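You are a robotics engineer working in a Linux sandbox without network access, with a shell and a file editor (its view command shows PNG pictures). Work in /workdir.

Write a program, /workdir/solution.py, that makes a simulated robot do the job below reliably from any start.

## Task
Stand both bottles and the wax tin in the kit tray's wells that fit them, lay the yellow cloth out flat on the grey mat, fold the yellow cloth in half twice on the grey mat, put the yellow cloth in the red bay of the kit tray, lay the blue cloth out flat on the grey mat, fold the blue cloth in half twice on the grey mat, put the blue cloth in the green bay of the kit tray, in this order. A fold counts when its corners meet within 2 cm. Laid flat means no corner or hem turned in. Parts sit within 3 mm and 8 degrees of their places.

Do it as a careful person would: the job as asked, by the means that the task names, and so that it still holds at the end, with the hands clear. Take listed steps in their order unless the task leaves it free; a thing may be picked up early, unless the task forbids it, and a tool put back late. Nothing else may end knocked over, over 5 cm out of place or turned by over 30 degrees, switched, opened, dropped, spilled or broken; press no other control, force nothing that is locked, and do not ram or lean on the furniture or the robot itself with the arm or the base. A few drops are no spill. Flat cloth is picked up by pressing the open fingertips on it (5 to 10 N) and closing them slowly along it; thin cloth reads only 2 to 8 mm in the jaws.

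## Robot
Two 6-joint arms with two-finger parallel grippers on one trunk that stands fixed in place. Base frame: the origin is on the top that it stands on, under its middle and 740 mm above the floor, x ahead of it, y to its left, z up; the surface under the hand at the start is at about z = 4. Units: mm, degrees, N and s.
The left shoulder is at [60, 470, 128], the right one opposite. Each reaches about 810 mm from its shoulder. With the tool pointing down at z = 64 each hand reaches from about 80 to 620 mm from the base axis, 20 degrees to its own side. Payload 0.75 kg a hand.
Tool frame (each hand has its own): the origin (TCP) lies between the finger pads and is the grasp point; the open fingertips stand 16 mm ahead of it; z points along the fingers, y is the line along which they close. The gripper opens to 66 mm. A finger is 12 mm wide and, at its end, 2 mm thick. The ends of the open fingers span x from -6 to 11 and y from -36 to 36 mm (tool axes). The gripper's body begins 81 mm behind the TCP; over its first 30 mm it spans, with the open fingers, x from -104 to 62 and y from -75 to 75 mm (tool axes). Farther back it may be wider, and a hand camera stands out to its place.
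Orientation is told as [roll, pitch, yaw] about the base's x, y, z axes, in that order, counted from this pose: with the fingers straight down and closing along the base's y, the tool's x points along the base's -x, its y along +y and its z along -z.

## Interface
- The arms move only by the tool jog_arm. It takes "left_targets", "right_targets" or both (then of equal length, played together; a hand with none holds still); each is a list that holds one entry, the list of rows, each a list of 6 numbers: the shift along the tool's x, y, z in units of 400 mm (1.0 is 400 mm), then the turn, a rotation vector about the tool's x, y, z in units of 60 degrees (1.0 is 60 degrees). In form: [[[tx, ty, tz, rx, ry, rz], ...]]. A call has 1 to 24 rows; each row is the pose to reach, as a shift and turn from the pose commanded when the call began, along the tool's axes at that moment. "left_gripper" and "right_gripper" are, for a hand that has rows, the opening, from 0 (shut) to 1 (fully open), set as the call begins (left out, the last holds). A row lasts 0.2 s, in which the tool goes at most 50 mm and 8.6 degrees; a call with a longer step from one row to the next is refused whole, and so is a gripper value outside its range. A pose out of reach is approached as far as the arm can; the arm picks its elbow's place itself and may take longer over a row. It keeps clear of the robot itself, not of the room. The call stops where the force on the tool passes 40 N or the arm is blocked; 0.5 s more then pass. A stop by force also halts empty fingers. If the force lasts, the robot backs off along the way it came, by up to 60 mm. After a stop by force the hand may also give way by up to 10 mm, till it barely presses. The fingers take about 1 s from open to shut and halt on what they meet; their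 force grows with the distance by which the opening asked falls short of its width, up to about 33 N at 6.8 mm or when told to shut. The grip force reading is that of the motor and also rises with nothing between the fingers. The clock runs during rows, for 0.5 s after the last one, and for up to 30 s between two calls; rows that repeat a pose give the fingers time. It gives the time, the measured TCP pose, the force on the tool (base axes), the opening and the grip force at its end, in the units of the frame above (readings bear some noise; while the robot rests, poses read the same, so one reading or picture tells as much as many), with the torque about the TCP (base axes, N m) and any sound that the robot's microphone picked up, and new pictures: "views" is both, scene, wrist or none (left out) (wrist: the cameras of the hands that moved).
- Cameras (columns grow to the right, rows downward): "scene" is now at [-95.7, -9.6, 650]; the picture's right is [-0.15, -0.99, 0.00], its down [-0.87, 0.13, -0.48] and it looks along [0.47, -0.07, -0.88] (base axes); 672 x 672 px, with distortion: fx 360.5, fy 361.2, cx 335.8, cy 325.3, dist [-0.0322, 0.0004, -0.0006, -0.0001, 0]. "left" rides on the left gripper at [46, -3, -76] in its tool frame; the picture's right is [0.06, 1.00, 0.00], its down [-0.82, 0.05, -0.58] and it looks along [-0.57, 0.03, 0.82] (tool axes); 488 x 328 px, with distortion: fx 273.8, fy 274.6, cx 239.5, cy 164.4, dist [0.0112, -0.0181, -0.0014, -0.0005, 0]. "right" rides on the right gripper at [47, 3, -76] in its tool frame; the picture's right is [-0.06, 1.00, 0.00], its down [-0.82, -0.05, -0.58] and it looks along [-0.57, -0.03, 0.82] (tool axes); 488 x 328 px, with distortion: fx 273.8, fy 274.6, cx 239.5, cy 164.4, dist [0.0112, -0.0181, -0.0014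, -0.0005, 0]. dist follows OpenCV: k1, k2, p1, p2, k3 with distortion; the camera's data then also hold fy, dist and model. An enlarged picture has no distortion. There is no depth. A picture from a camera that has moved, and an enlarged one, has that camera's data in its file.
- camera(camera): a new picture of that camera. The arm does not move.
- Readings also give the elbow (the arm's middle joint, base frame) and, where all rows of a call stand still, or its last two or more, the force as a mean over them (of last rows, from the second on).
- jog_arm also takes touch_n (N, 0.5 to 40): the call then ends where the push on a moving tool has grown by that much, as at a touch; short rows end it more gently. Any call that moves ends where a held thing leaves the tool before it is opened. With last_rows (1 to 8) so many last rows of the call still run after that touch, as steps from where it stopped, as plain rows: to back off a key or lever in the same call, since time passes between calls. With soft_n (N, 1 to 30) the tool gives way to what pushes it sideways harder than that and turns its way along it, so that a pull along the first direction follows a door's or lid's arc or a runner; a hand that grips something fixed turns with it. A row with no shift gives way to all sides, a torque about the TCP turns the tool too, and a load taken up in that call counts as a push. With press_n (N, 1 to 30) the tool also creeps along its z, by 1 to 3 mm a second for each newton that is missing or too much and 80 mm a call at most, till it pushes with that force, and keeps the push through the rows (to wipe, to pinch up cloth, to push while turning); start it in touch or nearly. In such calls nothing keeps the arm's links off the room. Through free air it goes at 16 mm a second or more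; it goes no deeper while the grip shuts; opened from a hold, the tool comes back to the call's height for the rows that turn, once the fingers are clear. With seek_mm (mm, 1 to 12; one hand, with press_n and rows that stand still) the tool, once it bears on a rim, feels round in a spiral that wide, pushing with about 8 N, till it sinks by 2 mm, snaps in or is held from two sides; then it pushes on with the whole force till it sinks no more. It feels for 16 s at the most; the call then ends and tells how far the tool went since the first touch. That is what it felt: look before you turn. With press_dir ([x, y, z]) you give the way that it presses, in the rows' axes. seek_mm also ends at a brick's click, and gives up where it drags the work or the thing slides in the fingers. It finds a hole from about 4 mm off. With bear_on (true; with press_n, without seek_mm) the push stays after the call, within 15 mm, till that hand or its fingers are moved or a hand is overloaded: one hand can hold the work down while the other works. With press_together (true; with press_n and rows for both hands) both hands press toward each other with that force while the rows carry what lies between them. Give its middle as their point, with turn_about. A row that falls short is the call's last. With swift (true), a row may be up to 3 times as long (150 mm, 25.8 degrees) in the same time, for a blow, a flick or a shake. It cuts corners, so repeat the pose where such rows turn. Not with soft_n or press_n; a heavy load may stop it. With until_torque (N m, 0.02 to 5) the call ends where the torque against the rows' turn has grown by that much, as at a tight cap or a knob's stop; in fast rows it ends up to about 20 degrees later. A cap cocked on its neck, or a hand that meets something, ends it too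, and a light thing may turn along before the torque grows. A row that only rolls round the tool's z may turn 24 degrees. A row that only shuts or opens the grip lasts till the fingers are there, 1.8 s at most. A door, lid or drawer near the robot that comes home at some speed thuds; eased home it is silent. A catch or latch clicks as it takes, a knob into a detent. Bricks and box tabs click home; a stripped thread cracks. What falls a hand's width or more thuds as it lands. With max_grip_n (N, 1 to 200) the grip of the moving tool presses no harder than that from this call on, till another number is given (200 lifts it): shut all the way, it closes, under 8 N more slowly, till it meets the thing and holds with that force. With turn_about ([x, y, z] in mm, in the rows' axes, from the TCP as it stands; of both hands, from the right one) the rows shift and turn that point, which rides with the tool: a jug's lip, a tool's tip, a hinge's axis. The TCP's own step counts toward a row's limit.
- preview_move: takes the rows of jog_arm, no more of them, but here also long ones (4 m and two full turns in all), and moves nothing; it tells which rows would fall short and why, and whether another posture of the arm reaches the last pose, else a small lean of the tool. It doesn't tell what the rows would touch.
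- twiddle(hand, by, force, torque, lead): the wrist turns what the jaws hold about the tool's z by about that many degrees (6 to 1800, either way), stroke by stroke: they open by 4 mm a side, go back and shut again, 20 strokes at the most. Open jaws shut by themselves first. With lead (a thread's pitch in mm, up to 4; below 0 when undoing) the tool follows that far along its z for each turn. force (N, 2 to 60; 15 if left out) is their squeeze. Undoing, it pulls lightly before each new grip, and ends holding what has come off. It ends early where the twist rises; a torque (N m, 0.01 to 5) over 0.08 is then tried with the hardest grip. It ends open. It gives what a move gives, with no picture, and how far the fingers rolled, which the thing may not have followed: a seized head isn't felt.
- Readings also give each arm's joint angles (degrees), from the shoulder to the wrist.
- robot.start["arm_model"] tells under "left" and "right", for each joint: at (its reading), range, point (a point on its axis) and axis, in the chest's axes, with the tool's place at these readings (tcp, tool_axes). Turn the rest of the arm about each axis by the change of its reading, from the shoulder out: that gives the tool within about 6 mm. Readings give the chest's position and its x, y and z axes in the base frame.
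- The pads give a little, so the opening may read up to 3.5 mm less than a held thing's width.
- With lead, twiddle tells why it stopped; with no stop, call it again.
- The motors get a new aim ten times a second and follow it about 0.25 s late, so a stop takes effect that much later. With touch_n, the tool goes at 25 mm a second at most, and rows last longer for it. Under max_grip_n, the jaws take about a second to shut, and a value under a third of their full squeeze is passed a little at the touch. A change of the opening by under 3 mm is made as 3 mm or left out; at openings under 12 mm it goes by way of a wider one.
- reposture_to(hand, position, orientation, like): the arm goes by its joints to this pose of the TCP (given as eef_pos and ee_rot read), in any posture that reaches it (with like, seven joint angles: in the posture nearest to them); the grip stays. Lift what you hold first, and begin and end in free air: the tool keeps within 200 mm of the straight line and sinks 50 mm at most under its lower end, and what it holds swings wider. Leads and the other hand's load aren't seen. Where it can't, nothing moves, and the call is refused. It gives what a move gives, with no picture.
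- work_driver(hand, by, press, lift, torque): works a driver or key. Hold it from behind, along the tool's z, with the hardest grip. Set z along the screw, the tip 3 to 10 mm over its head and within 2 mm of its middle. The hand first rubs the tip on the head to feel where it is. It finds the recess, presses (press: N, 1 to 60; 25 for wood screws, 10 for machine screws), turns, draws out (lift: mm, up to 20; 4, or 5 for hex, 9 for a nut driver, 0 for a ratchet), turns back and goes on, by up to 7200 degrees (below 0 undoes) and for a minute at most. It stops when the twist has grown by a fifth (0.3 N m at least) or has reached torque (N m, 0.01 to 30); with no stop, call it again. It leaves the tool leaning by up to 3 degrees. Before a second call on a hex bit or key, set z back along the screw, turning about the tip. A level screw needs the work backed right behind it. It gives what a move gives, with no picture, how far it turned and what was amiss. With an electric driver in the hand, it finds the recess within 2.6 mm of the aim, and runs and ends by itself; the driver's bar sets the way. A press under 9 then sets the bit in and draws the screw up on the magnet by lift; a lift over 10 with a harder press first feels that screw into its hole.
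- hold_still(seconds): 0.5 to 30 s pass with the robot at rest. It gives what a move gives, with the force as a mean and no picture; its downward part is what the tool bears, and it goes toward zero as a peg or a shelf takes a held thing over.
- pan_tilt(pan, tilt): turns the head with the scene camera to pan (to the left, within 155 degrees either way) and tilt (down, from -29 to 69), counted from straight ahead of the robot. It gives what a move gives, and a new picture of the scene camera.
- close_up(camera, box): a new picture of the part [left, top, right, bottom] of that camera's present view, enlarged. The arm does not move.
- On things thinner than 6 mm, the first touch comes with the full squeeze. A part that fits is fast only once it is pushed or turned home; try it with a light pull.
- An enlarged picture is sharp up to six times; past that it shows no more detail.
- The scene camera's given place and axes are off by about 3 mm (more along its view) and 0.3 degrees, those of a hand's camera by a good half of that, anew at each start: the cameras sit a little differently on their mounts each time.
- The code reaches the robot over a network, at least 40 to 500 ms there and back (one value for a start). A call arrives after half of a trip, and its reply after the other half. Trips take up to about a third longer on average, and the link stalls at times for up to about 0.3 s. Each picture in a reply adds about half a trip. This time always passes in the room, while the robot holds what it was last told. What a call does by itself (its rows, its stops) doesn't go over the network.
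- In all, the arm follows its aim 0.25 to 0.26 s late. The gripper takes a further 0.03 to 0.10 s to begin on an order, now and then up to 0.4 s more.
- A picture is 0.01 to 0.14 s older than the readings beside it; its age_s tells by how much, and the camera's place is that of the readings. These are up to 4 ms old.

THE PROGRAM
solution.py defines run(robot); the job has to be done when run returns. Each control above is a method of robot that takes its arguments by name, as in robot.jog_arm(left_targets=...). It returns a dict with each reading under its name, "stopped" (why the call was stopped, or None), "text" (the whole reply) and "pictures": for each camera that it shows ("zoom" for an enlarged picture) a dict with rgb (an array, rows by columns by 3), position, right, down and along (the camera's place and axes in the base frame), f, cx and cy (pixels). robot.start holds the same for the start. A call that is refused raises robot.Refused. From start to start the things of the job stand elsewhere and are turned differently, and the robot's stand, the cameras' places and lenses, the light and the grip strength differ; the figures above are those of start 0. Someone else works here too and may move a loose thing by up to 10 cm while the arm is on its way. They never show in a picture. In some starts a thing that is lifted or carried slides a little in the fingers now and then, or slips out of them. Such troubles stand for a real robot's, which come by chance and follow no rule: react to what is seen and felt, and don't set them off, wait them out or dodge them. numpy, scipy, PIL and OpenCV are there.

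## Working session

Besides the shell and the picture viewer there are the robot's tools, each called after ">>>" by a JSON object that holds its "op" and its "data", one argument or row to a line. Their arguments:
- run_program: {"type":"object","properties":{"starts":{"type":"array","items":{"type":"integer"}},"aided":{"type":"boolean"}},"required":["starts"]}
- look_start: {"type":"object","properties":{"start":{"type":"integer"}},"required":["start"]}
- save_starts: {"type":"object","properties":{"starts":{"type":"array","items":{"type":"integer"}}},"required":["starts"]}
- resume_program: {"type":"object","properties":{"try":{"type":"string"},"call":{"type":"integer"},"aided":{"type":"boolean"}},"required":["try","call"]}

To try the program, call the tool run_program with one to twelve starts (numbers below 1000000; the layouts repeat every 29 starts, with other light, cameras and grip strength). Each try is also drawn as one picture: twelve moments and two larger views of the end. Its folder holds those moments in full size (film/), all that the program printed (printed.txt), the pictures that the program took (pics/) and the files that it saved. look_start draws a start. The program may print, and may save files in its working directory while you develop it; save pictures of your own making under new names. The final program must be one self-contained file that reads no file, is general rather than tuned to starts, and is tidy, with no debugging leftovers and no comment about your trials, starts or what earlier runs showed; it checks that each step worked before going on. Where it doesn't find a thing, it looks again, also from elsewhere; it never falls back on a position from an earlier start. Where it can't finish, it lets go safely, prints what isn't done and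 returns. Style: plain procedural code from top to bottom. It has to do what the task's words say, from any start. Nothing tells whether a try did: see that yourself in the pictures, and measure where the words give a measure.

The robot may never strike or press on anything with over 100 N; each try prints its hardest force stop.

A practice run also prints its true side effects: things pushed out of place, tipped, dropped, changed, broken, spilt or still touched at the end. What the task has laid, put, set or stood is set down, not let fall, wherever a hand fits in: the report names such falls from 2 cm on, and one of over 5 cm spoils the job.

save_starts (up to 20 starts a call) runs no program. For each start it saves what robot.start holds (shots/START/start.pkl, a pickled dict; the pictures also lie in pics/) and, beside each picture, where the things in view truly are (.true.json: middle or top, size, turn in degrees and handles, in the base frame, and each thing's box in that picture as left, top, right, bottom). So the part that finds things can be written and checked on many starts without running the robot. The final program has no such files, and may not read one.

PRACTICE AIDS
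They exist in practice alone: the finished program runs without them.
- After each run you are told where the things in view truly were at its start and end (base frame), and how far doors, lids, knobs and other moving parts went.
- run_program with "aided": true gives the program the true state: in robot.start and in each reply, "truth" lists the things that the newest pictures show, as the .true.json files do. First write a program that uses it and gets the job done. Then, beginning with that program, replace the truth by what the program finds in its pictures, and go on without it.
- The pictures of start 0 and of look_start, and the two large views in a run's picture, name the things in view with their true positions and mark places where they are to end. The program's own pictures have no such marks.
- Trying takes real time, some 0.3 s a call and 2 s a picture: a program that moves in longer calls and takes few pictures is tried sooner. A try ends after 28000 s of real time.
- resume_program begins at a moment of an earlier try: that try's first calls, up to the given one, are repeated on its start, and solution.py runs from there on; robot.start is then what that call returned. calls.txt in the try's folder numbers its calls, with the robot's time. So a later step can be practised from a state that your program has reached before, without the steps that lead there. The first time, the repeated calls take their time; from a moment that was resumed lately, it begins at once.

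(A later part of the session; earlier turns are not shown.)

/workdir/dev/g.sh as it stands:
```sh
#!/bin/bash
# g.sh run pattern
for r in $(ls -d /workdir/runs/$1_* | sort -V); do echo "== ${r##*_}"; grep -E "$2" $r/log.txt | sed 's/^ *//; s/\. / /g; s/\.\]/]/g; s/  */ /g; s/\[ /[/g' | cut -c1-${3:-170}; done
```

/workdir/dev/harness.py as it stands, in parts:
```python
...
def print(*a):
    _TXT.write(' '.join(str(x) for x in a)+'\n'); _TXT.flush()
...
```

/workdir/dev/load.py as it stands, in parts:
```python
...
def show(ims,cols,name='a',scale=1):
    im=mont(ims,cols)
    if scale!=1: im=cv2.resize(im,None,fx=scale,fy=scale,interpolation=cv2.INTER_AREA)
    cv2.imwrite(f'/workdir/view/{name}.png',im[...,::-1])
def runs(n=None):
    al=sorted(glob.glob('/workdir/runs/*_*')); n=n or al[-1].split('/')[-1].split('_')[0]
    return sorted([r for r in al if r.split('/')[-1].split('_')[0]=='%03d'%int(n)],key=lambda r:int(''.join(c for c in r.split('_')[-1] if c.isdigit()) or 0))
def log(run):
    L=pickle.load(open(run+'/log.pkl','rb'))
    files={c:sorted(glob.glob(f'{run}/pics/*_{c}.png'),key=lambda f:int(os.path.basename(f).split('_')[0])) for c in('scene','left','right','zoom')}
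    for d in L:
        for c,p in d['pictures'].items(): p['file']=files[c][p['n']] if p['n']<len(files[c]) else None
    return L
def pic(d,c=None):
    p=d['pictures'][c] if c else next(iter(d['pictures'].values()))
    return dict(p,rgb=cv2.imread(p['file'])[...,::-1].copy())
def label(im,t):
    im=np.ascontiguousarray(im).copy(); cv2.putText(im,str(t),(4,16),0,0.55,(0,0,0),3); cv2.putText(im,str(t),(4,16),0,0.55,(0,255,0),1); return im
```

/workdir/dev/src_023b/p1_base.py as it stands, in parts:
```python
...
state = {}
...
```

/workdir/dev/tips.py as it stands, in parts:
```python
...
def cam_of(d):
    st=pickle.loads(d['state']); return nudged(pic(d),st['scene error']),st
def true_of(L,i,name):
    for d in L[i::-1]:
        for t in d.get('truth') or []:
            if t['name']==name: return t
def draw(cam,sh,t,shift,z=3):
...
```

>>> {"op": "run_program", "data": {
  "starts": [0,1,2,3,4,5,6,7,8,9,10,11],
  "aided": true
}}

```text
start 0: the program ran to its end; ended at 627 s after 311 calls; force stops 1, the hardest at 40 N; side effects: none; picture: runs/024_start0/film.png
truly, at the start (base frame, mm): white polish bottle middle [347.0, -538.0, 55.0], turned 105.0 degrees; lemon oil bottle middle [552.0, -510.0, 43.0], turned 119.0 degrees; wax tin middle [234.0, -532.0, 17.0], turned -158.0 degrees; yellow cloth middle [217.0, 231.0, 16.0], its own corners [[189.0, 257.0, 2.0], [171.0, 189.0, 36.0], [260.0, 122.0, 7.0], [281.0, 345.0, 5.0]], 40% lying open; grey mat top [345.0, -10.0, 4.0], turned -90.0 degrees; red bay of the kit tray top [267.0, -297.0, 5.0], turned -90.0 degrees; blue cloth middle [496.0, 291.0, 15.0], its own corners [[422.0, 325.0, 1.0], [485.0, 272.0, 1.0], [597.0, 255.0, 1.0], [527.0, 289.0, 33.0]], 23% lying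 open; green bay of the kit tray top [444.0, -297.0, 5.0], turned -90.0 degrees; kit tray middle [355.0, -330.0, 12.0], turned -90.0 degrees
truly, at the end (base frame, mm): white polish bottle middle [347.0, -538.0, 55.0], turned 105.0 degrees; lemon oil bottle middle [552.0, -510.0, 43.0], turned 119.0 degrees; wax tin middle [234.0, -532.0, 17.0], turned -158.0 degrees; yellow cloth middle [273.0, -306.0, 10.0], its own corners [[209.0, -247.0, 9.0], [256.0, -235.0, 7.0], [227.0, -231.0, 6.0], [196.0, -293.0, 8.0]], 29% lying open; grey mat top [345.0, -10.0, 4.0], turned -90.0 degrees; red bay of the kit tray top [266.0, -296.0, 5.0], turned -90.0 degrees; blue cloth middle [496.0, 291.0, 15.0], its own corners [[422.0, 325.0, 1.0], [485.0, 272.0, 1.0], [597.0, 255.0, 1.0], [527.0, 289.0, 33.0]], 23% lying open; green bay of the kit tray top [443.0, -296.0, 5.0], turned -90.0 degrees; kit tray middle [355.0, -330.0, 12.0], turned -90.0 degrees

start 1: the program ran to its end; ended at 907 s after 518 calls; force stops 0; side effects: none; picture: runs/024_start1/film.png
truly, at the start (base frame, mm): white polish bottle middle [180.0, -535.0, 55.0], turned 179.0 degrees; lemon oil bottle middle [386.0, -569.0, 43.0], turned -100.0 degrees; wax tin middle [266.0, -517.0, 17.0], turned 173.0 degrees; yellow cloth middle [287.0, 342.0, 17.0], its own corners [[278.0, 355.0, 1.0], [223.0, 269.0, 18.0], [318.0, 224.0, 1.0], [360.0, 449.0, 5.0]], 41% lying open; grey mat top [395.0, -10.0, 4.0], turned -90.0 degrees; red bay of the kit tray top [317.0, -297.0, 5.0], turned -90.0 degrees; blue cloth middle [554.0, 245.0, 14.0], its own corners [[470.0, 299.0, 1.0], [526.0, 255.0, 1.0], [649.0, 195.0, 1.0], [645.0, 319.0, 1.0]], 30% lying open; green bay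 of the kit tray top [494.0, -297.0, 5.0], turned -90.0 degrees; kit tray middle [405.0, -330.0, 12.0], turned -90.0 degrees
truly, at the end (base frame, mm): white polish bottle middle [180.0, -535.0, 55.0], turned 179.0 degrees; lemon oil bottle middle [386.0, -569.0, 43.0], turned -100.0 degrees; wax tin middle [266.0, -517.0, 17.0], turned 173.0 degrees; yellow cloth middle [318.0, -302.0, 10.0], its own corners [[284.0, -219.0, 7.0], [246.0, -282.0, 12.0], [250.0, -259.0, 7.0], [295.0, -233.0, 15.0]], 29% lying open; grey mat top [395.0, -10.0, 4.0], turned -90.0 degrees; red bay of the kit tray top [317.0, -297.0, 5.0], turned -90.0 degrees; blue cloth middle [458.0, 44.0, 6.0], its own corners [[400.0, 211.0, 1.0], [587.0, 107.0, 13.0], [521.0, -123.0, 5.0], [315.0, -16.0, 18.0]], 87% lying open; green bay of the kit tray top [494.0, -297.0, 5.0], turned -90.0 degrees; kit tray middle [405.0, -330.0, 12.0], turned -90.0 degrees

start 2: the program ran to its end; ended at 986 s after 505 calls; force stops 2, the hardest at 40 N; side effects: none; picture: runs/024_start2/film.png
truly, at the start (base frame, mm): white polish bottle middle [421.0, -581.0, 55.0], turned -85.0 degrees; lemon oil bottle middle [308.0, -534.0, 43.0], turned -30.0 degrees; wax tin middle [533.0, -538.0, 17.0], turned -53.0 degrees; yellow cloth middle [279.0, 255.0, 16.0], its own corners [[252.0, 277.0, 1.0], [199.0, 187.0, 2.0], [284.0, 133.0, 27.0], [386.0, 299.0, 4.0]], 40% lying open; grey mat top [395.0, -10.0, 4.0], turned -90.0 degrees; red bay of the kit tray top [316.0, -297.0, 5.0], turned -90.0 degrees; blue cloth middle [582.0, 227.0, 14.0], its own corners [[503.0, 284.0, 1.0], [554.0, 233.0, 1.0], [691.0, 173.0, 1.0], [640.0, 319.0, 1.0]], 32% lying open; green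 bay of the kit tray top [493.0, -297.0, 5.0], turned -90.0 degrees; kit tray middle [405.0, -330.0, 12.0], turned -90.0 degrees
truly, at the end (base frame, mm): white polish bottle middle [421.0, -581.0, 55.0], turned -85.0 degrees; lemon oil bottle middle [308.0, -534.0, 43.0], turned -30.0 degrees; wax tin middle [533.0, -538.0, 17.0], turned -53.0 degrees; yellow cloth middle [459.0, 58.0, 8.0], its own corners [[324.0, 0.0, 8.0], [363.0, 137.0, 13.0], [594.0, 153.0, 11.0], [518.0, -78.0, 11.0]], 70% lying open; grey mat top [395.0, -10.0, 4.0], turned -90.0 degrees; red bay of the kit tray top [316.0, -297.0, 5.0], turned -90.0 degrees; blue cloth middle [493.0, -335.0, 15.0], its own corners [[429.0, -282.0, 7.0], [428.0, -342.0, 22.0], [424.0, -320.0, 27.0], [449.0, -282.0, 8.0]], 25% lying open; green bay of the kit tray top [493.0, -297.0, 5.0], turned -90.0 degrees; kit tray middle [405.0, -330.0, 12.0], turned -90.0 degrees

start 3: the program ran to its end; ended at 717 s after 380 calls; force stops 0; side effects: none; picture: runs/024_start3/film.png
truly, at the start (base frame, mm): white polish bottle middle [267.0, -634.0, 55.0], turned 23.0 degrees; lemon oil bottle middle [460.0, -589.0, 43.0], turned 18.0 degrees; wax tin middle [583.0, -597.0, 17.0], turned -161.0 degrees; yellow cloth middle [246.0, 256.0, 15.0], its own corners [[248.0, 259.0, 1.0], [169.0, 234.0, 30.0], [237.0, 137.0, 1.0], [350.0, 284.0, 2.0]], 39% lying open; grey mat top [395.0, -60.0, 4.0], turned -90.0 degrees; red bay of the kit tray top [316.0, -347.0, 5.0], turned -90.0 degrees; blue cloth middle [548.0, 212.0, 15.0], its own corners [[459.0, 218.0, 1.0], [532.0, 197.0, 1.0], [639.0, 176.0, 1.0], [615.0, 298.0, 1.0]], 29% lying open; green bay of the kit tray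 top [493.0, -347.0, 5.0], turned -90.0 degrees; kit tray middle [405.0, -380.0, 12.0], turned -90.0 degrees
truly, at the end (base frame, mm): white polish bottle middle [267.0, -634.0, 55.0], turned 23.0 degrees; lemon oil bottle middle [460.0, -589.0, 43.0], turned 18.0 degrees; wax tin middle [583.0, -597.0, 17.0], turned -161.0 degrees; yellow cloth middle [334.0, -358.0, 12.0], its own corners [[290.0, -267.0, 6.0], [248.0, -327.0, 6.0], [240.0, -396.0, 6.0], [308.0, -276.0, 6.0]], 34% lying open; grey mat top [395.0, -60.0, 4.0], turned -90.0 degrees; red bay of the kit tray top [316.0, -347.0, 5.0], turned -90.0 degrees; blue cloth middle [488.0, 35.0, 7.0], its own corners [[432.0, 199.0, 5.0], [349.0, -31.0, 5.0], [514.0, -127.0, 15.0], [622.0, 61.0, 8.0]], 79% lying open; green bay of the kit tray top [493.0, -347.0, 5.0], turned -90.0 degrees; kit tray middle [405.0, -380.0, 12.0], turned -90.0 degrees

start 4: the program ran to its end; ended at 924 s after 517 calls; force stops 3, the hardest at 40 N; side effects: none; picture: runs/024_start4/film.png
truly, at the start (base frame, mm): white polish bottle middle [380.0, -519.0, 55.0], turned 83.0 degrees; lemon oil bottle middle [202.0, -551.0, 43.0], turned 93.0 degrees; wax tin middle [645.0, -528.0, 17.0], turned -30.0 degrees; yellow cloth middle [286.0, 326.0, 14.0], its own corners [[270.0, 340.0, 1.0], [186.0, 272.0, 2.0], [279.0, 204.0, 1.0], [377.0, 380.0, 1.0]], 43% lying open; grey mat top [395.0, -10.0, 4.0], turned -90.0 degrees; red bay of the kit tray top [316.0, -297.0, 5.0], turned -90.0 degrees; blue cloth middle [549.0, 260.0, 17.0], its own corners [[480.0, 307.0, 1.0], [532.0, 247.0, 1.0], [611.0, 166.0, 1.0], [550.0, 234.0, 42.0]], 25% lying open; green bay of the kit tray top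 [493.0, -297.0, 5.0], turned -90.0 degrees; kit tray middle [405.0, -330.0, 12.0], turned -90.0 degrees
truly, at the end (base frame, mm): white polish bottle middle [380.0, -519.0, 55.0], turned 83.0 degrees; lemon oil bottle middle [202.0, -551.0, 43.0], turned 93.0 degrees; wax tin middle [645.0, -528.0, 17.0], turned -30.0 degrees; yellow cloth middle [312.0, -308.0, 24.0], its own corners [[343.0, -278.0, 7.0], [350.0, -371.0, 8.0], [268.0, -331.0, 6.0], [285.0, -274.0, 6.0]], 25% lying open; red bay of the kit tray top [316.0, -297.0, 5.0], turned -90.0 degrees; blue cloth middle [323.0, -56.0, 10.0], its own corners [[372.0, 19.0, 12.0], [403.0, -34.0, 5.0], [326.0, 27.0, 5.0], [347.0, 20.0, 9.0]], 28% lying open; kit tray middle [405.0, -330.0, 12.0], turned -90.0 degrees

start 5: the program ran to its end; ended at 921 s after 527 calls; force stops 1, the hardest at 40 N; side effects: none; picture: runs/024_start5/film.png
truly, at the start (base frame, mm): white polish bottle middle [129.0, -585.0, 55.0], turned -157.0 degrees; lemon oil bottle middle [321.0, -529.0, 43.0], turned -172.0 degrees; wax tin middle [471.0, -537.0, 17.0], turned 169.0 degrees; yellow cloth middle [137.0, 248.0, 16.0], its own corners [[136.0, 261.0, 1.0], [64.0, 190.0, 21.0], [114.0, 141.0, 6.0], [254.0, 308.0, 2.0]], 40% lying open; grey mat top [295.0, -10.0, 4.0], turned -90.0 degrees; red bay of the kit tray top [216.0, -297.0, 5.0], turned -90.0 degrees; blue cloth middle [465.0, 251.0, 14.0], its own corners [[390.0, 305.0, 1.0], [450.0, 246.0, 1.0], [547.0, 201.0, 1.0], [549.0, 335.0, 1.0]], 31% lying open; green bay of the kit tray top [393.0, -297.0, 5.0], turned -90.0 degrees
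truly, at the end (base frame, mm): white polish bottle middle [129.0, -585.0, 55.0], turned -157.0 degrees; lemon oil bottle middle [321.0, -529.0, 43.0], turned -172.0 degrees; wax tin middle [471.0, -537.0, 17.0], turned 169.0 degrees; yellow cloth middle [211.0, -308.0, 10.0], its own corners [[131.0, -288.0, 22.0], [147.0, -251.0, 18.0], [153.0, -243.0, 6.0], [154.0, -262.0, 6.0]], 27% lying open; grey mat top [295.0, -10.0, 4.0], turned -90.0 degrees; red bay of the kit tray top [216.0, -297.0, 5.0], turned -90.0 degrees; blue cloth middle [387.0, -329.0, 14.0], its own corners [[323.0, -260.0, 6.0], [356.0, -342.0, 24.0], [363.0, -289.0, 6.0], [329.0, -279.0, 6.0]], 25% lying open; green bay of the kit tray top [393.0, -297.0, 5.0], turned -90.0 degrees; kit tray middle [305.0, -330.0, 12.0], turned -90.0 degrees

start 6: the program ran to its end; ended at 808 s after 451 calls; force stops 1, the hardest at 40 N; side effects: none; picture: runs/024_start6/film.png
truly, at the start (base frame, mm): white polish bottle middle [371.0, -511.0, 55.0], turned -114.0 degrees; lemon oil bottle middle [472.0, -568.0, 43.0], turned 166.0 degrees; wax tin middle [204.0, -515.0, 17.0], turned -61.0 degrees; yellow cloth middle [264.0, 292.0, 15.0], its own corners [[224.0, 283.0, 1.0], [223.0, 194.0, 2.0], [325.0, 186.0, 8.0], [317.0, 374.0, 1.0]], 42% lying open; grey mat top [395.0, -10.0, 4.0], turned -90.0 degrees; red bay of the kit tray top [316.0, -297.0, 5.0], turned -90.0 degrees; blue cloth middle [568.0, 302.0, 15.0], its own corners [[482.0, 286.0, 1.0], [562.0, 287.0, 1.0], [677.0, 333.0, 1.0], [564.0, 417.0, 1.0]], 32% lying open; green bay of the kit tray top [493.0, -297.0, 5.0], turned -90.0 degrees; kit tray middle [405.0, -330.0, 12.0], turned -90.0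 degrees
truly, at the end (base frame, mm): white polish bottle middle [371.0, -511.0, 55.0], turned -114.0 degrees; lemon oil bottle middle [472.0, -568.0, 43.0], turned 166.0 degrees; wax tin middle [204.0, -515.0, 17.0], turned -61.0 degrees; yellow cloth middle [318.0, -304.0, 10.0], its own corners [[231.0, -287.0, 11.0], [270.0, -268.0, 20.0], [273.0, -233.0, 8.0], [288.0, -236.0, 7.0]], 29% lying open; grey mat top [395.0, -10.0, 4.0], turned -90.0 degrees; red bay of the kit tray top [316.0, -297.0, 5.0], turned -90.0 degrees; blue cloth middle [489.0, -306.0, 11.0], its own corners [[422.0, -254.0, 9.0], [448.0, -229.0, 12.0], [418.0, -254.0, 8.0], [430.0, -278.0, 19.0]], 26% lying open; green bay of the kit tray top [493.0, -297.0, 5.0], turned -90.0 degrees; kit tray middle [405.0, -330.0, 12.0], turned -90.0 degrees

start 7: the program ran to its end; ended at 1103 s after 568 calls; force stops 1, the hardest at 40 N; side effects: none; picture: runs/024_start7/film.png
truly, at the start (base frame, mm): white polish bottle middle [375.0, -566.0, 55.0], turned -136.0 degrees; lemon oil bottle middle [516.0, -588.0, 43.0], turned 52.0 degrees; wax tin middle [211.0, -581.0, 17.0], turned 179.0 degrees; yellow cloth middle [177.0, 240.0, 17.0], its own corners [[174.0, 234.0, 1.0], [105.0, 203.0, 21.0], [241.0, 139.0, 1.0], [244.0, 333.0, 1.0]], 37% lying open; grey mat top [345.0, -60.0, 4.0], turned -90.0 degrees; red bay of the kit tray top [266.0, -347.0, 5.0], turned -90.0 degrees; blue cloth middle [478.0, 209.0, 13.0], its own corners [[403.0, 249.0, 3.0], [473.0, 192.0, 0.0], [562.0, 168.0, 1.0], [550.0, 290.0, 14.0]], 26% lying open; green bay of the kit tray top [443.0, -347.0, 5.0], turned -90.0 degrees; kit tray middle [355.0, -380.0, 12.0],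 turned -90.0 degrees
truly, at the end (base frame, mm): white polish bottle middle [375.0, -566.0, 55.0], turned -136.0 degrees; lemon oil bottle middle [516.0, -588.0, 43.0], turned 52.0 degrees; wax tin middle [211.0, -581.0, 17.0], turned 179.0 degrees; yellow cloth middle [437.0, -307.0, 20.0], its own corners [[496.0, -260.0, 23.0], [452.0, -261.0, 26.0], [530.0, -248.0, 18.0], [447.0, -417.0, 32.0]], 31% lying open; grey mat top [345.0, -60.0, 4.0], turned -90.0 degrees; red bay of the kit tray top [267.0, -348.0, 5.0], turned -90.0 degrees; blue cloth middle [440.0, -342.0, 28.0], its own corners [[421.0, -459.0, 42.0], [511.0, -259.0, 25.0], [521.0, -271.0, 23.0], [427.0, -442.0, 25.0]], 31% lying open; kit tray middle [355.0, -382.0, 12.0], turned -90.0 degrees

start 8: the program ran to its end; ended at 929 s after 491 calls; force stops 0; side effects: none; picture: runs/024_start8/film.png
truly, at the start (base frame, mm): white polish bottle middle [208.0, -515.0, 55.0], turned -150.0 degrees; lemon oil bottle middle [462.0, -502.0, 43.0], turned -141.0 degrees; wax tin middle [396.0, -630.0, 17.0], turned 77.0 degrees; yellow cloth middle [284.0, 319.0, 15.0], its own corners [[275.0, 334.0, 1.0], [227.0, 229.0, 1.0], [318.0, 206.0, 1.0], [369.0, 426.0, 5.0]], 43% lying open; grey mat top [395.0, -10.0, 4.0], turned -90.0 degrees; red bay of the kit tray top [316.0, -297.0, 5.0], turned -90.0 degrees; blue cloth middle [571.0, 243.0, 14.0], its own corners [[478.0, 259.0, 1.0], [556.0, 231.0, 1.0], [678.0, 226.0, 1.0], [621.0, 344.0, 1.0]], 31% lying open; green bay of the kit tray top [493.0, -297.0, 5.0], turned -90.0 degrees; kit tray middle [405.0, -330.0, 12.0], turned -90.0 degrees
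truly, at the end (base frame, mm): white polish bottle middle [208.0, -515.0, 55.0], turned -150.0 degrees; lemon oil bottle middle [462.0, -502.0, 43.0], turned -141.0 degrees; wax tin middle [396.0, -630.0, 17.0], turned 77.0 degrees; yellow cloth middle [310.0, -339.0, 15.0], its own corners [[256.0, -307.0, 23.0], [249.0, -292.0, 6.0], [247.0, -292.0, 6.0], [254.0, -280.0, 6.0]], 23% lying open; grey mat top [395.0, -10.0, 4.0], turned -90.0 degrees; red bay of the kit tray top [316.0, -297.0, 5.0], turned -90.0 degrees; blue cloth middle [494.0, -313.0, 11.0], its own corners [[441.0, -248.0, 14.0], [445.0, -253.0, 21.0], [417.0, -277.0, 8.0], [419.0, -315.0, 6.0]], 28% lying open; green bay of the kit tray top [493.0, -297.0, 5.0], turned -90.0 degrees; kit tray middle [405.0, -330.0, 12.0], turned -90.0 degrees

start 9: the program ran to its end; ended at 972 s after 568 calls; force stops 4, the hardest at 43 N; side effects: none; picture: runs/024_start9/film.png
truly, at the start (base frame, mm): white polish bottle middle [350.0, -628.0, 55.0], turned 91.0 degrees; lemon oil bottle middle [600.0, -546.0, 43.0], turned -76.0 degrees; wax tin middle [421.0, -558.0, 17.0], turned -155.0 degrees; yellow cloth middle [252.0, 242.0, 14.0], its own corners [[230.0, 255.0, 1.0], [182.0, 176.0, 1.0], [240.0, 119.0, 5.0], [378.0, 304.0, 4.0]], 46% lying open; grey mat top [395.0, -10.0, 4.0], turned -90.0 degrees; red bay of the kit tray top [316.0, -297.0, 5.0], turned -90.0 degrees; blue cloth middle [501.0, 276.0, 13.0], its own corners [[417.0, 321.0, 1.0], [476.0, 266.0, 1.0], [604.0, 231.0, 1.0], [532.0, 268.0, 13.0]], 27% lying open; green bay of the kit tray top [493.0, -297.0, 5.0], turned -90.0 degrees
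truly, at the end (base frame, mm): white polish bottle middle [350.0, -628.0, 55.0], turned 91.0 degrees; lemon oil bottle middle [600.0, -546.0, 43.0], turned -76.0 degrees; wax tin middle [421.0, -558.0, 17.0], turned -155.0 degrees; yellow cloth middle [332.0, -309.0, 11.0], its own corners [[237.0, -311.0, 6.0], [255.0, -275.0, 15.0], [288.0, -238.0, 17.0], [317.0, -230.0, 14.0]], 30% lying open; grey mat top [395.0, -10.0, 4.0], turned -90.0 degrees; red bay of the kit tray top [316.0, -297.0, 5.0], turned -90.0 degrees; blue cloth middle [500.0, -313.0, 12.0], its own corners [[441.0, -252.0, 6.0], [436.0, -267.0, 6.0], [448.0, -270.0, 11.0], [463.0, -237.0, 6.0]], 27% lying open; green bay of the kit tray top [493.0, -297.0, 5.0], turned -90.0 degrees; kit tray middle [405.0, -330.0, 12.0], turned -90.0 degrees

start 10: the program ran to its end; ended at 753 s after 402 calls; force stops 1, the hardest at 40 N; side effects: ck yellow is still touched; picture: runs/024_start10/film.png
truly, at the start (base frame, mm): white polish bottle middle [352.0, -521.0, 55.0], turned 57.0 degrees; lemon oil bottle middle [366.0, -592.0, 43.0], turned 113.0 degrees; wax tin middle [572.0, -540.0, 17.0], turned -10.0 degrees; yellow cloth middle [265.0, 297.0, 19.0], its own corners [[269.0, 308.0, 1.0], [197.0, 236.0, 1.0], [241.0, 198.0, 1.0], [374.0, 306.0, 3.0]], 33% lying open; grey mat top [395.0, -10.0, 4.0], turned -90.0 degrees; red bay of the kit tray top [316.0, -297.0, 5.0], turned -90.0 degrees; blue cloth middle [519.0, 340.0, 16.0], its own corners [[428.0, 351.0, 1.0], [500.0, 332.0, 1.0], [613.0, 303.0, 1.0], [548.0, 346.0, 26.0]], 25% lying open; green bay of the kit tray top [493.0, -297.0, 5.0], turned -90.0 degrees; kit tray middle [405.0, -330.0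, 12.0], turned -90.0 degrees
truly, at the end (base frame, mm): white polish bottle middle [352.0, -521.0, 55.0], turned 57.0 degrees; lemon oil bottle middle [366.0, -592.0, 43.0], turned 113.0 degrees; wax tin middle [572.0, -540.0, 17.0], turned -10.0 degrees; yellow cloth middle [237.0, -454.0, 26.0], its own corners [[180.0, -431.0, 1.0], [202.0, -481.0, 1.0], [162.0, -466.0, 42.0], [172.0, -453.0, 1.0]], 20% lying open; grey mat top [395.0, -10.0, 4.0], turned -90.0 degrees; red bay of the kit tray top [316.0, -297.0, 5.0], turned -90.0 degrees; blue cloth middle [419.0, 12.0, 6.0], its own corners [[280.0, -97.0, 7.0], [518.0, -117.0, 16.0], [545.0, 108.0, 19.0], [331.0, 118.0, 5.0]], 93% lying open; green bay of the kit tray top [493.0, -297.0, 5.0], turned -90.0 degrees; kit tray middle [405.0, -330.0, 12.0], turned -90.0 degrees
^^^^^^^^
  File "solution.py", line 1168, in jaw_line
    line = unit(axes_of(p)[:2, 1])
                ~~~~~~~^^^
  File "solution.py", line 79, in axes_of
    return turn_by([p[5], -p[4], 0]) @ turn_z(p[3]) @ FINGERS_DOWN
                    ~^^^
TypeError: 'NoneType' object is not subscriptable

start 11: the program ran to its end; ended at 983 s after 538 calls; force stops 2, the hardest at 40 N; side effects: none; picture: runs/024_start11/film.png
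truly, at the start (base frame, mm): white polish bottle middle [486.0, -515.0, 55.0], turned 177.0 degrees; lemon oil bottle middle [530.0, -587.0, 43.0], turned -125.0 degrees; wax tin middle [355.0, -547.0, 17.0], turned -103.0 degrees; yellow cloth middle [278.0, 325.0, 15.0], its own corners [[269.0, 328.0, 1.0], [242.0, 234.0, 1.0], [299.0, 216.0, 1.0], [360.0, 433.0, 6.0]], 41% lying open; grey mat top [395.0, -10.0, 4.0], turned -90.0 degrees; red bay of the kit tray top [316.0, -297.0, 5.0], turned -90.0 degrees; blue cloth middle [565.0, 263.0, 14.0], its own corners [[470.0, 273.0, 1.0], [545.0, 260.0, 1.0], [678.0, 267.0, 1.0], [615.0, 357.0, 1.0]], 30% lying open; green bay of the kit tray top [493.0, -297.0, 5.0], turned -90.0 degrees; kit tray middle [405.0, -330.0, 12.0], turned -90.0 degrees
truly, at the end (base frame, mm): white polish bottle middle [486.0, -515.0, 55.0], turned 177.0 degrees; lemon oil bottle middle [530.0, -587.0, 43.0], turned -125.0 degrees; wax tin middle [355.0, -547.0, 17.0], turned -103.0 degrees; yellow cloth middle [307.0, -318.0, 27.0], its own corners [[277.0, -334.0, 6.0], [270.0, -329.0, 6.0], [232.0, -313.0, 6.0], [377.0, -301.0, 6.0]], 17% lying open; grey mat top [395.0, -10.0, 4.0], turned -90.0 degrees; red bay of the kit tray top [316.0, -297.0, 5.0], turned -90.0 degrees; blue cloth middle [495.0, -312.0, 9.0], its own corners [[435.0, -254.0, 7.0], [421.0, -287.0, 19.0], [428.0, -267.0, 13.0], [448.0, -243.0, 17.0]], 28% lying open; green bay of the kit tray top [493.0, -297.0, 5.0], turned -90.0 degrees; kit tray middle [405.0, -330.0, 12.0], turned -90.0 degrees
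```

```bash
cd /workdir; dev/g.sh 024 'CASE|FOLD|OWN|STOW|GIVEUP|PINCH|TENT|HOVER|RIDGE' 150 | awk '/CASE/{on=0; print "--",$2,$3,$5,$8,$9,$10,$13; next} /==/{next} /OWN flat/{on=1} /GIVEUP/{print; on=0} /^STOW$/{on=0} on{print}' | grep -v '^FOLD' | sed 's/, /,/g; s/^TENT .* open/T/' | awk '/^T /{printf "%s ",$0; next} /^PINCH|^HOVER/{printf "%s ",$0; next} {print}' | sed 's/PINCH /P/g; s/[(]//g; s/[)]//g'"; s/'//g"
```

```text
-- 0 yellow width=44 pleat=44 tent=20 low=22 pull=70
OWN flat [[227,117,10],[226,-118,5],[465,-148,5],[471,98,11]]
P0 [l,5.8,1,r,1.8,0] OWN one [[218,71,12],[231,60,9],[475,59,5],[462,52,14]]
P0 [r,5.0,-3] T L 228 R 233 T L 202 R 206 T L 172 R 177 T L 171 R 175 HOVER [0.5 -1.9 3.3] RIDGE 2.9
OWN two [[343,-6,5],[349,-27,5],[326,22,5],[288,24,8]]
-- 1 yellow width=44 pleat=44 tent=40 low=22 pull=70
OWN flat [[256,102,5],[265,-142,20],[499,-150,18],[502,85,10]]
P0 [l,4.8,3,r,1.7,-5] OWN one [[243,71,6],[257,75,5],[511,43,5],[492,67,9]]
P0 [r,4.8,0] T L 209 R 248 T L 159 R 204 T L 122 R 171 T L 122 R 171 HOVER [-0.6 -0.7 2.6] RIDGE 3.1
OWN two [[311,35,5],[349,5,12],[359,26,5],[296,38,12]]
-- 1 blue width=58 pleat=44 tent=65 low=22 pull=100
GIVEUP not flat
-- 2 yellow width=58 pleat=44 tent=65 low=22 pull=70
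GIVEUP not flat
-- 2 blue width=44 pleat=44 tent=20 low=22 pull=100
OWN flat [[277,125,11],[258,-118,11],[509,-127,5],[495,92,26]]
P0 [l,3.5,-1,r,1.6,0] OWN one [[260,61,22],[263,61,5],[489,29,25],[494,52,22]]
P0 [r,3.2,-1] T L 206 R 220 T L 173 R 193 T L 146 R 167 T L 144 R 164 HOVER [0.9 -0.8 2.5] RIDGE 3.2
OWN two [[376,-84,6],[395,-60,6],[342,-26,21],[311,-7,17]]
-- 3 yellow width=58 pleat=44 tent=20 low=45 pull=70
OWN flat [[254,48,11],[268,-201,9],[518,-181,7],[496,69,5]]
P0 [l,1.9,1,r,2.3,-4] OWN one [[238,40,21],[242,44,5],[495,55,5],[490,56,6]]
P0 [r,3.4,-4] T L 236 R 244 T L 193 R 194 T L 162 R 160 T L 162 R 160 HOVER [1.3 -0.4 2.1] RIDGE 2.7
OWN two [[398,-56,5],[392,-32,5],[361,23,5],[308,33,5]]
-- 3 blue width=44 pleat=44 tent=40 low=45 pull=100
GIVEUP not flat
-- 4 yellow width=44 pleat=44 tent=40 low=45 pull=100
GIVEUP not flat
-- 4 blue width=58 pleat=44 tent=65 low=45 pull=70
OWN flat [[289,111,19],[263,-129,13],[506,-147,11],[530,89,5]]
P0 [l,3.8,0,r,3.4,-1] OWN one [[267,68,22],[256,71,5],[483,27,6],[508,35,5]]
P0 [r,6.5,-5] T L 200 R 224 T L 155 R 188 T L 119 R 155 T L 118 R 155 HOVER [1 -0.3 3.6] RIDGE 2.9
GIVEUP row 5 steps farther than a row can; nothing moved
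-- 5 yellow width=44 pleat=44 tent=65 low=45 pull=100
OWN flat [[176,97,8],[189,-154,7],[436,-146,5],[427,94,5]]
P0 [l,4.8,-1,r,3.4,-2] OWN one [[199,69,13],[196,71,11],[447,67,8],[449,67,8]]
P0 [r,5.2,-3] T L 210 R 221 T L 150 R 168 T L 115 R 135 T L 116 R 135 HOVER [1.2 -1.2 4.1] RIDGE 3.1
OWN two [[284,4,7],[316,11,5],[306,11,19],[266,7,5]]
-- 5 blue width=58 pleat=44 tent=20 low=45 pull=70
OWN flat [[203,141,18],[184,-106,5],[418,-124,17],[406,84,14]]
P0 [l,2.2,0,r,1.8,-2] OWN one [[201,67,22],[210,63,13],[451,59,5],[409,33,16]]
P0 [r,3.4,1] T L 172 R 237 T L 155 R 219 T L 138 R 194 T L 137 R 193 HOVER [0.8 -2.5 4.3] RIDGE 3.4
OWN two [[272,-18,5],[325,14,5],[346,20,5],[276,-17,33]]
-- 6 yellow width=58 pleat=60 tent=20 low=22 pull=100
OWN flat [[244,105,5],[250,-149,5],[493,-135,15],[486,95,19]]
P0 [l,2.5,0,r,3.6,-4] OWN one [[238,54,5],[242,58,5],[495,44,5],[487,71,9]]
P0 [r,3.0,-2] T L 229 R 239 T L 194 R 207 T L 166 R 182 T L 166 R 181 HOVER [1.2 -0.7 3.8] RIDGE 3.4
OWN two [[305,-49,11],[351,-43,6],[358,-58,5],[316,-15,8]]
-- 6 blue width=44 pleat=60 tent=40 low=22 pull=70
OWN flat [[273,103,11],[280,-143,9],[530,-145,5],[521,101,15]]
P0 [l,7.6,1,r,5.2,-3] OWN one [[243,66,13],[241,60,5],[494,70,5],[491,60,14]]
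P0 [r,2.7,0] T L 228 R 237 T L 183 R 190 T L 146 R 152 T L 147 R 152 HOVER [1 -0.6 4.1] RIDGE 7.3
OWN two [[306,23,6],[342,-5,11],[311,19,7],[297,8,18]]
-- 7 yellow width=58 pleat=60 tent=40 low=22 pull=100
GIVEUP not flat
-- 7 blue width=44 pleat=60 tent=65 low=22 pull=70
OWN flat [[227,51,5],[235,-187,14],[458,-155,18],[470,69,14]]
P0 [l,2.2,-1,r,2.2,-6] OWN one [[211,56,5],[215,67,5],[442,52,7],[458,84,5]]
P0 [r,8.1,6] T L 226 R 210 T L 194 R 180 T L 165 R 161 T L 168 R 157 HOVER [0.8 -0.6 3.2] RIDGE 2.8
OWN two [[267,-106,8],[258,-98,7],[253,-94,16],[227,-81,5]]
-- 8 yellow width=44 pleat=60 tent=65 low=22 pull=70
OWN flat [[281,98,7],[274,-150,5],[519,-161,19],[510,79,14]]
P0 [l,4.5,0,r,1.8,-3] OWN one [[248,74,13],[246,71,13],[475,38,5],[483,56,21]]
P0 [r,3.5,-2] T L 199 R 198 T L 144 R 144 T L 92 R 98 T L 93 R 98 HOVER [0.1 -2.2 3.2] RIDGE 3.5
OWN two [[270,-16,5],[285,16,5],[304,-7,5],[289,9,21]]
-- 8 blue width=58 pleat=60 tent=20 low=22 pull=100
OWN flat [[253,108,5],[257,-133,17],[502,-142,10],[497,105,5]]
P0 [l,3.5,1,r,3.1,-4] OWN one [[246,55,5],[250,58,5],[497,45,10],[485,47,8]]
P0 [r,2.8,0] T L 214 R 223 T L 168 R 175 T L 144 R 151 T L 144 R 151 HOVER [0.1 -0.3 3.1] RIDGE 3.1
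OWN two [[346,-54,13],[340,-58,20],[321,-30,9],[277,-26,5]]
-- 9 yellow width=44 pleat=60 tent=20 low=45 pull=70
OWN flat [[288,89,18],[282,-142,16],[527,-135,5],[528,111,5]]
P0 [l,2.0,0,r,2.2,1] OWN one [[260,57,20],[237,61,5],[474,58,9],[495,62,5]]
P0 [r,2.5,-5] T L 213 R 230 T L 197 R 214 T L 183 R 198 T L 183 R 198 HOVER [0.7 -1.5 3.3] RIDGE 2.8
OWN two [[362,-67,13],[373,-34,13],[332,1,15],[325,10,5]]
-- 9 blue width=58 pleat=60 tent=40 low=45 pull=100
OWN flat [[278,100,15],[265,-144,5],[513,-162,5],[523,84,7]]
P0 [l,1.7,1,r,2.5,-3] OWN one [[251,63,16],[250,69,7],[478,-2,5],[499,42,5]]
P0 [r,4.5,-3] T L 229 R 212 T L 197 R 185 T L 170 R 160 T L 170 R 160 HOVER [1.2 0.8 3.4] RIDGE 2.8
OWN two [[327,-52,5],[353,-48,5],[361,-64,5],[337,-35,6]]
-- 10 yellow width=58 pleat=60 tent=40 low=45 pull=70
OWN flat [[275,107,8],[265,-150,5],[514,-154,10],[522,92,7]]
P0 [l,2.3,1,r,3.2,-5] OWN one [[247,65,7],[265,62,9],[458,26,5],[492,58,8]]
P0 [r,2.5,-2] T L 216 R 179 T L 159 R 144 T L 117 R 118 T L 115 R 118 HOVER [1.1 -0.3 2.8] RIDGE 3.7
OWN two [[304,10,5],[347,-7,5],[300,11,5],[266,25,10]]
-- 10 blue width=44 pleat=60 tent=65 low=45 pull=100
OWN flat [[333,121,5],[282,-94,7],[520,-114,16],[547,111,19]]
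print FOLD1; fold_flatshape
return turn_by[p[5],-p[4],0] @ turn_zp[3] @ FINGERS_DOWN
-- 11 yellow width=58 pleat=60 tent=65 low=45 pull=70
GIVEUP not flat
-- 11 blue width=44 pleat=60 tent=20 low=45 pull=100
OWN flat [[252,104,5],[254,-140,14],[500,-134,5],[494,111,15]]
P0 [l,2.2,0,r,4.0,-4] OWN one [[241,65,11],[240,59,5],[487,75,8],[487,74,15]]
P0 [r,3.6,-5] T L 229 R 234 T L 199 R 204 T L 171 R 176 T L 171 R 175 HOVER [1 -2.1 3.5] RIDGE 3.2
OWN two [[351,-24,6],[360,-37,16],[337,-16,10],[314,-9,20]]
```

```bash
cd /workdir; cat > dev/st.py <<'E'
import sys; sys.path.insert(0,'/workdir/dev')
from tips import *
# st.py run fname size picks start:nth ... : one row for each time under fname: zooms and left wrist pictures, then the next zoom
n,name,S=sys.argv[1],sys.argv[2],int(sys.argv[3]); picks=eval(sys.argv[4]); ims=[]
for a in sys.argv[5:]:
    s,nth=(a.split(':')+['0'])[:2]
    r=[r for r in runs(n) if r.split('start')[-1]==s][0]; L=log(r); rows=[]; on=False
    for i,d in enumerate(L):
        inside=name in d['stack']
        if inside and not on: rows.append([]); on=True
        if on:
            for h in ('zoom','left','right'):
                if h in d['pictures']:
                    if h=='zoom':
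                        cam,st=cam_of(d); state.update(st)
                        try: im=draw(cam,None,true_of(L,i,st.get('colour','yellow')+' cloth'),st.get('shift',np.zeros(3)),5.5)
                        except Exception: im=cam['rgb']
                        if not inside: on=False
                    else: im=pic(d,h)['rgb'][:,80:408]
                    rows[-1].append(label(cv2.resize(im,(S,S),interpolation=cv2.INTER_AREA),f'{s} #{i} {h[0]}'))
    row=rows[int(nth)]; print(a,len(row)); ims+=[row[k] if k<len(row) else row[-1]*0 for k in picks]
show(ims,len(picks))
E
python3 dev/st.py 024 fold_again 240 "[0,1,2,4,5,-1]" 3 6:0 8:1 11 5:0
```

```text
3 8
6:0 8
8:1 8
11 8
5:0 8
```

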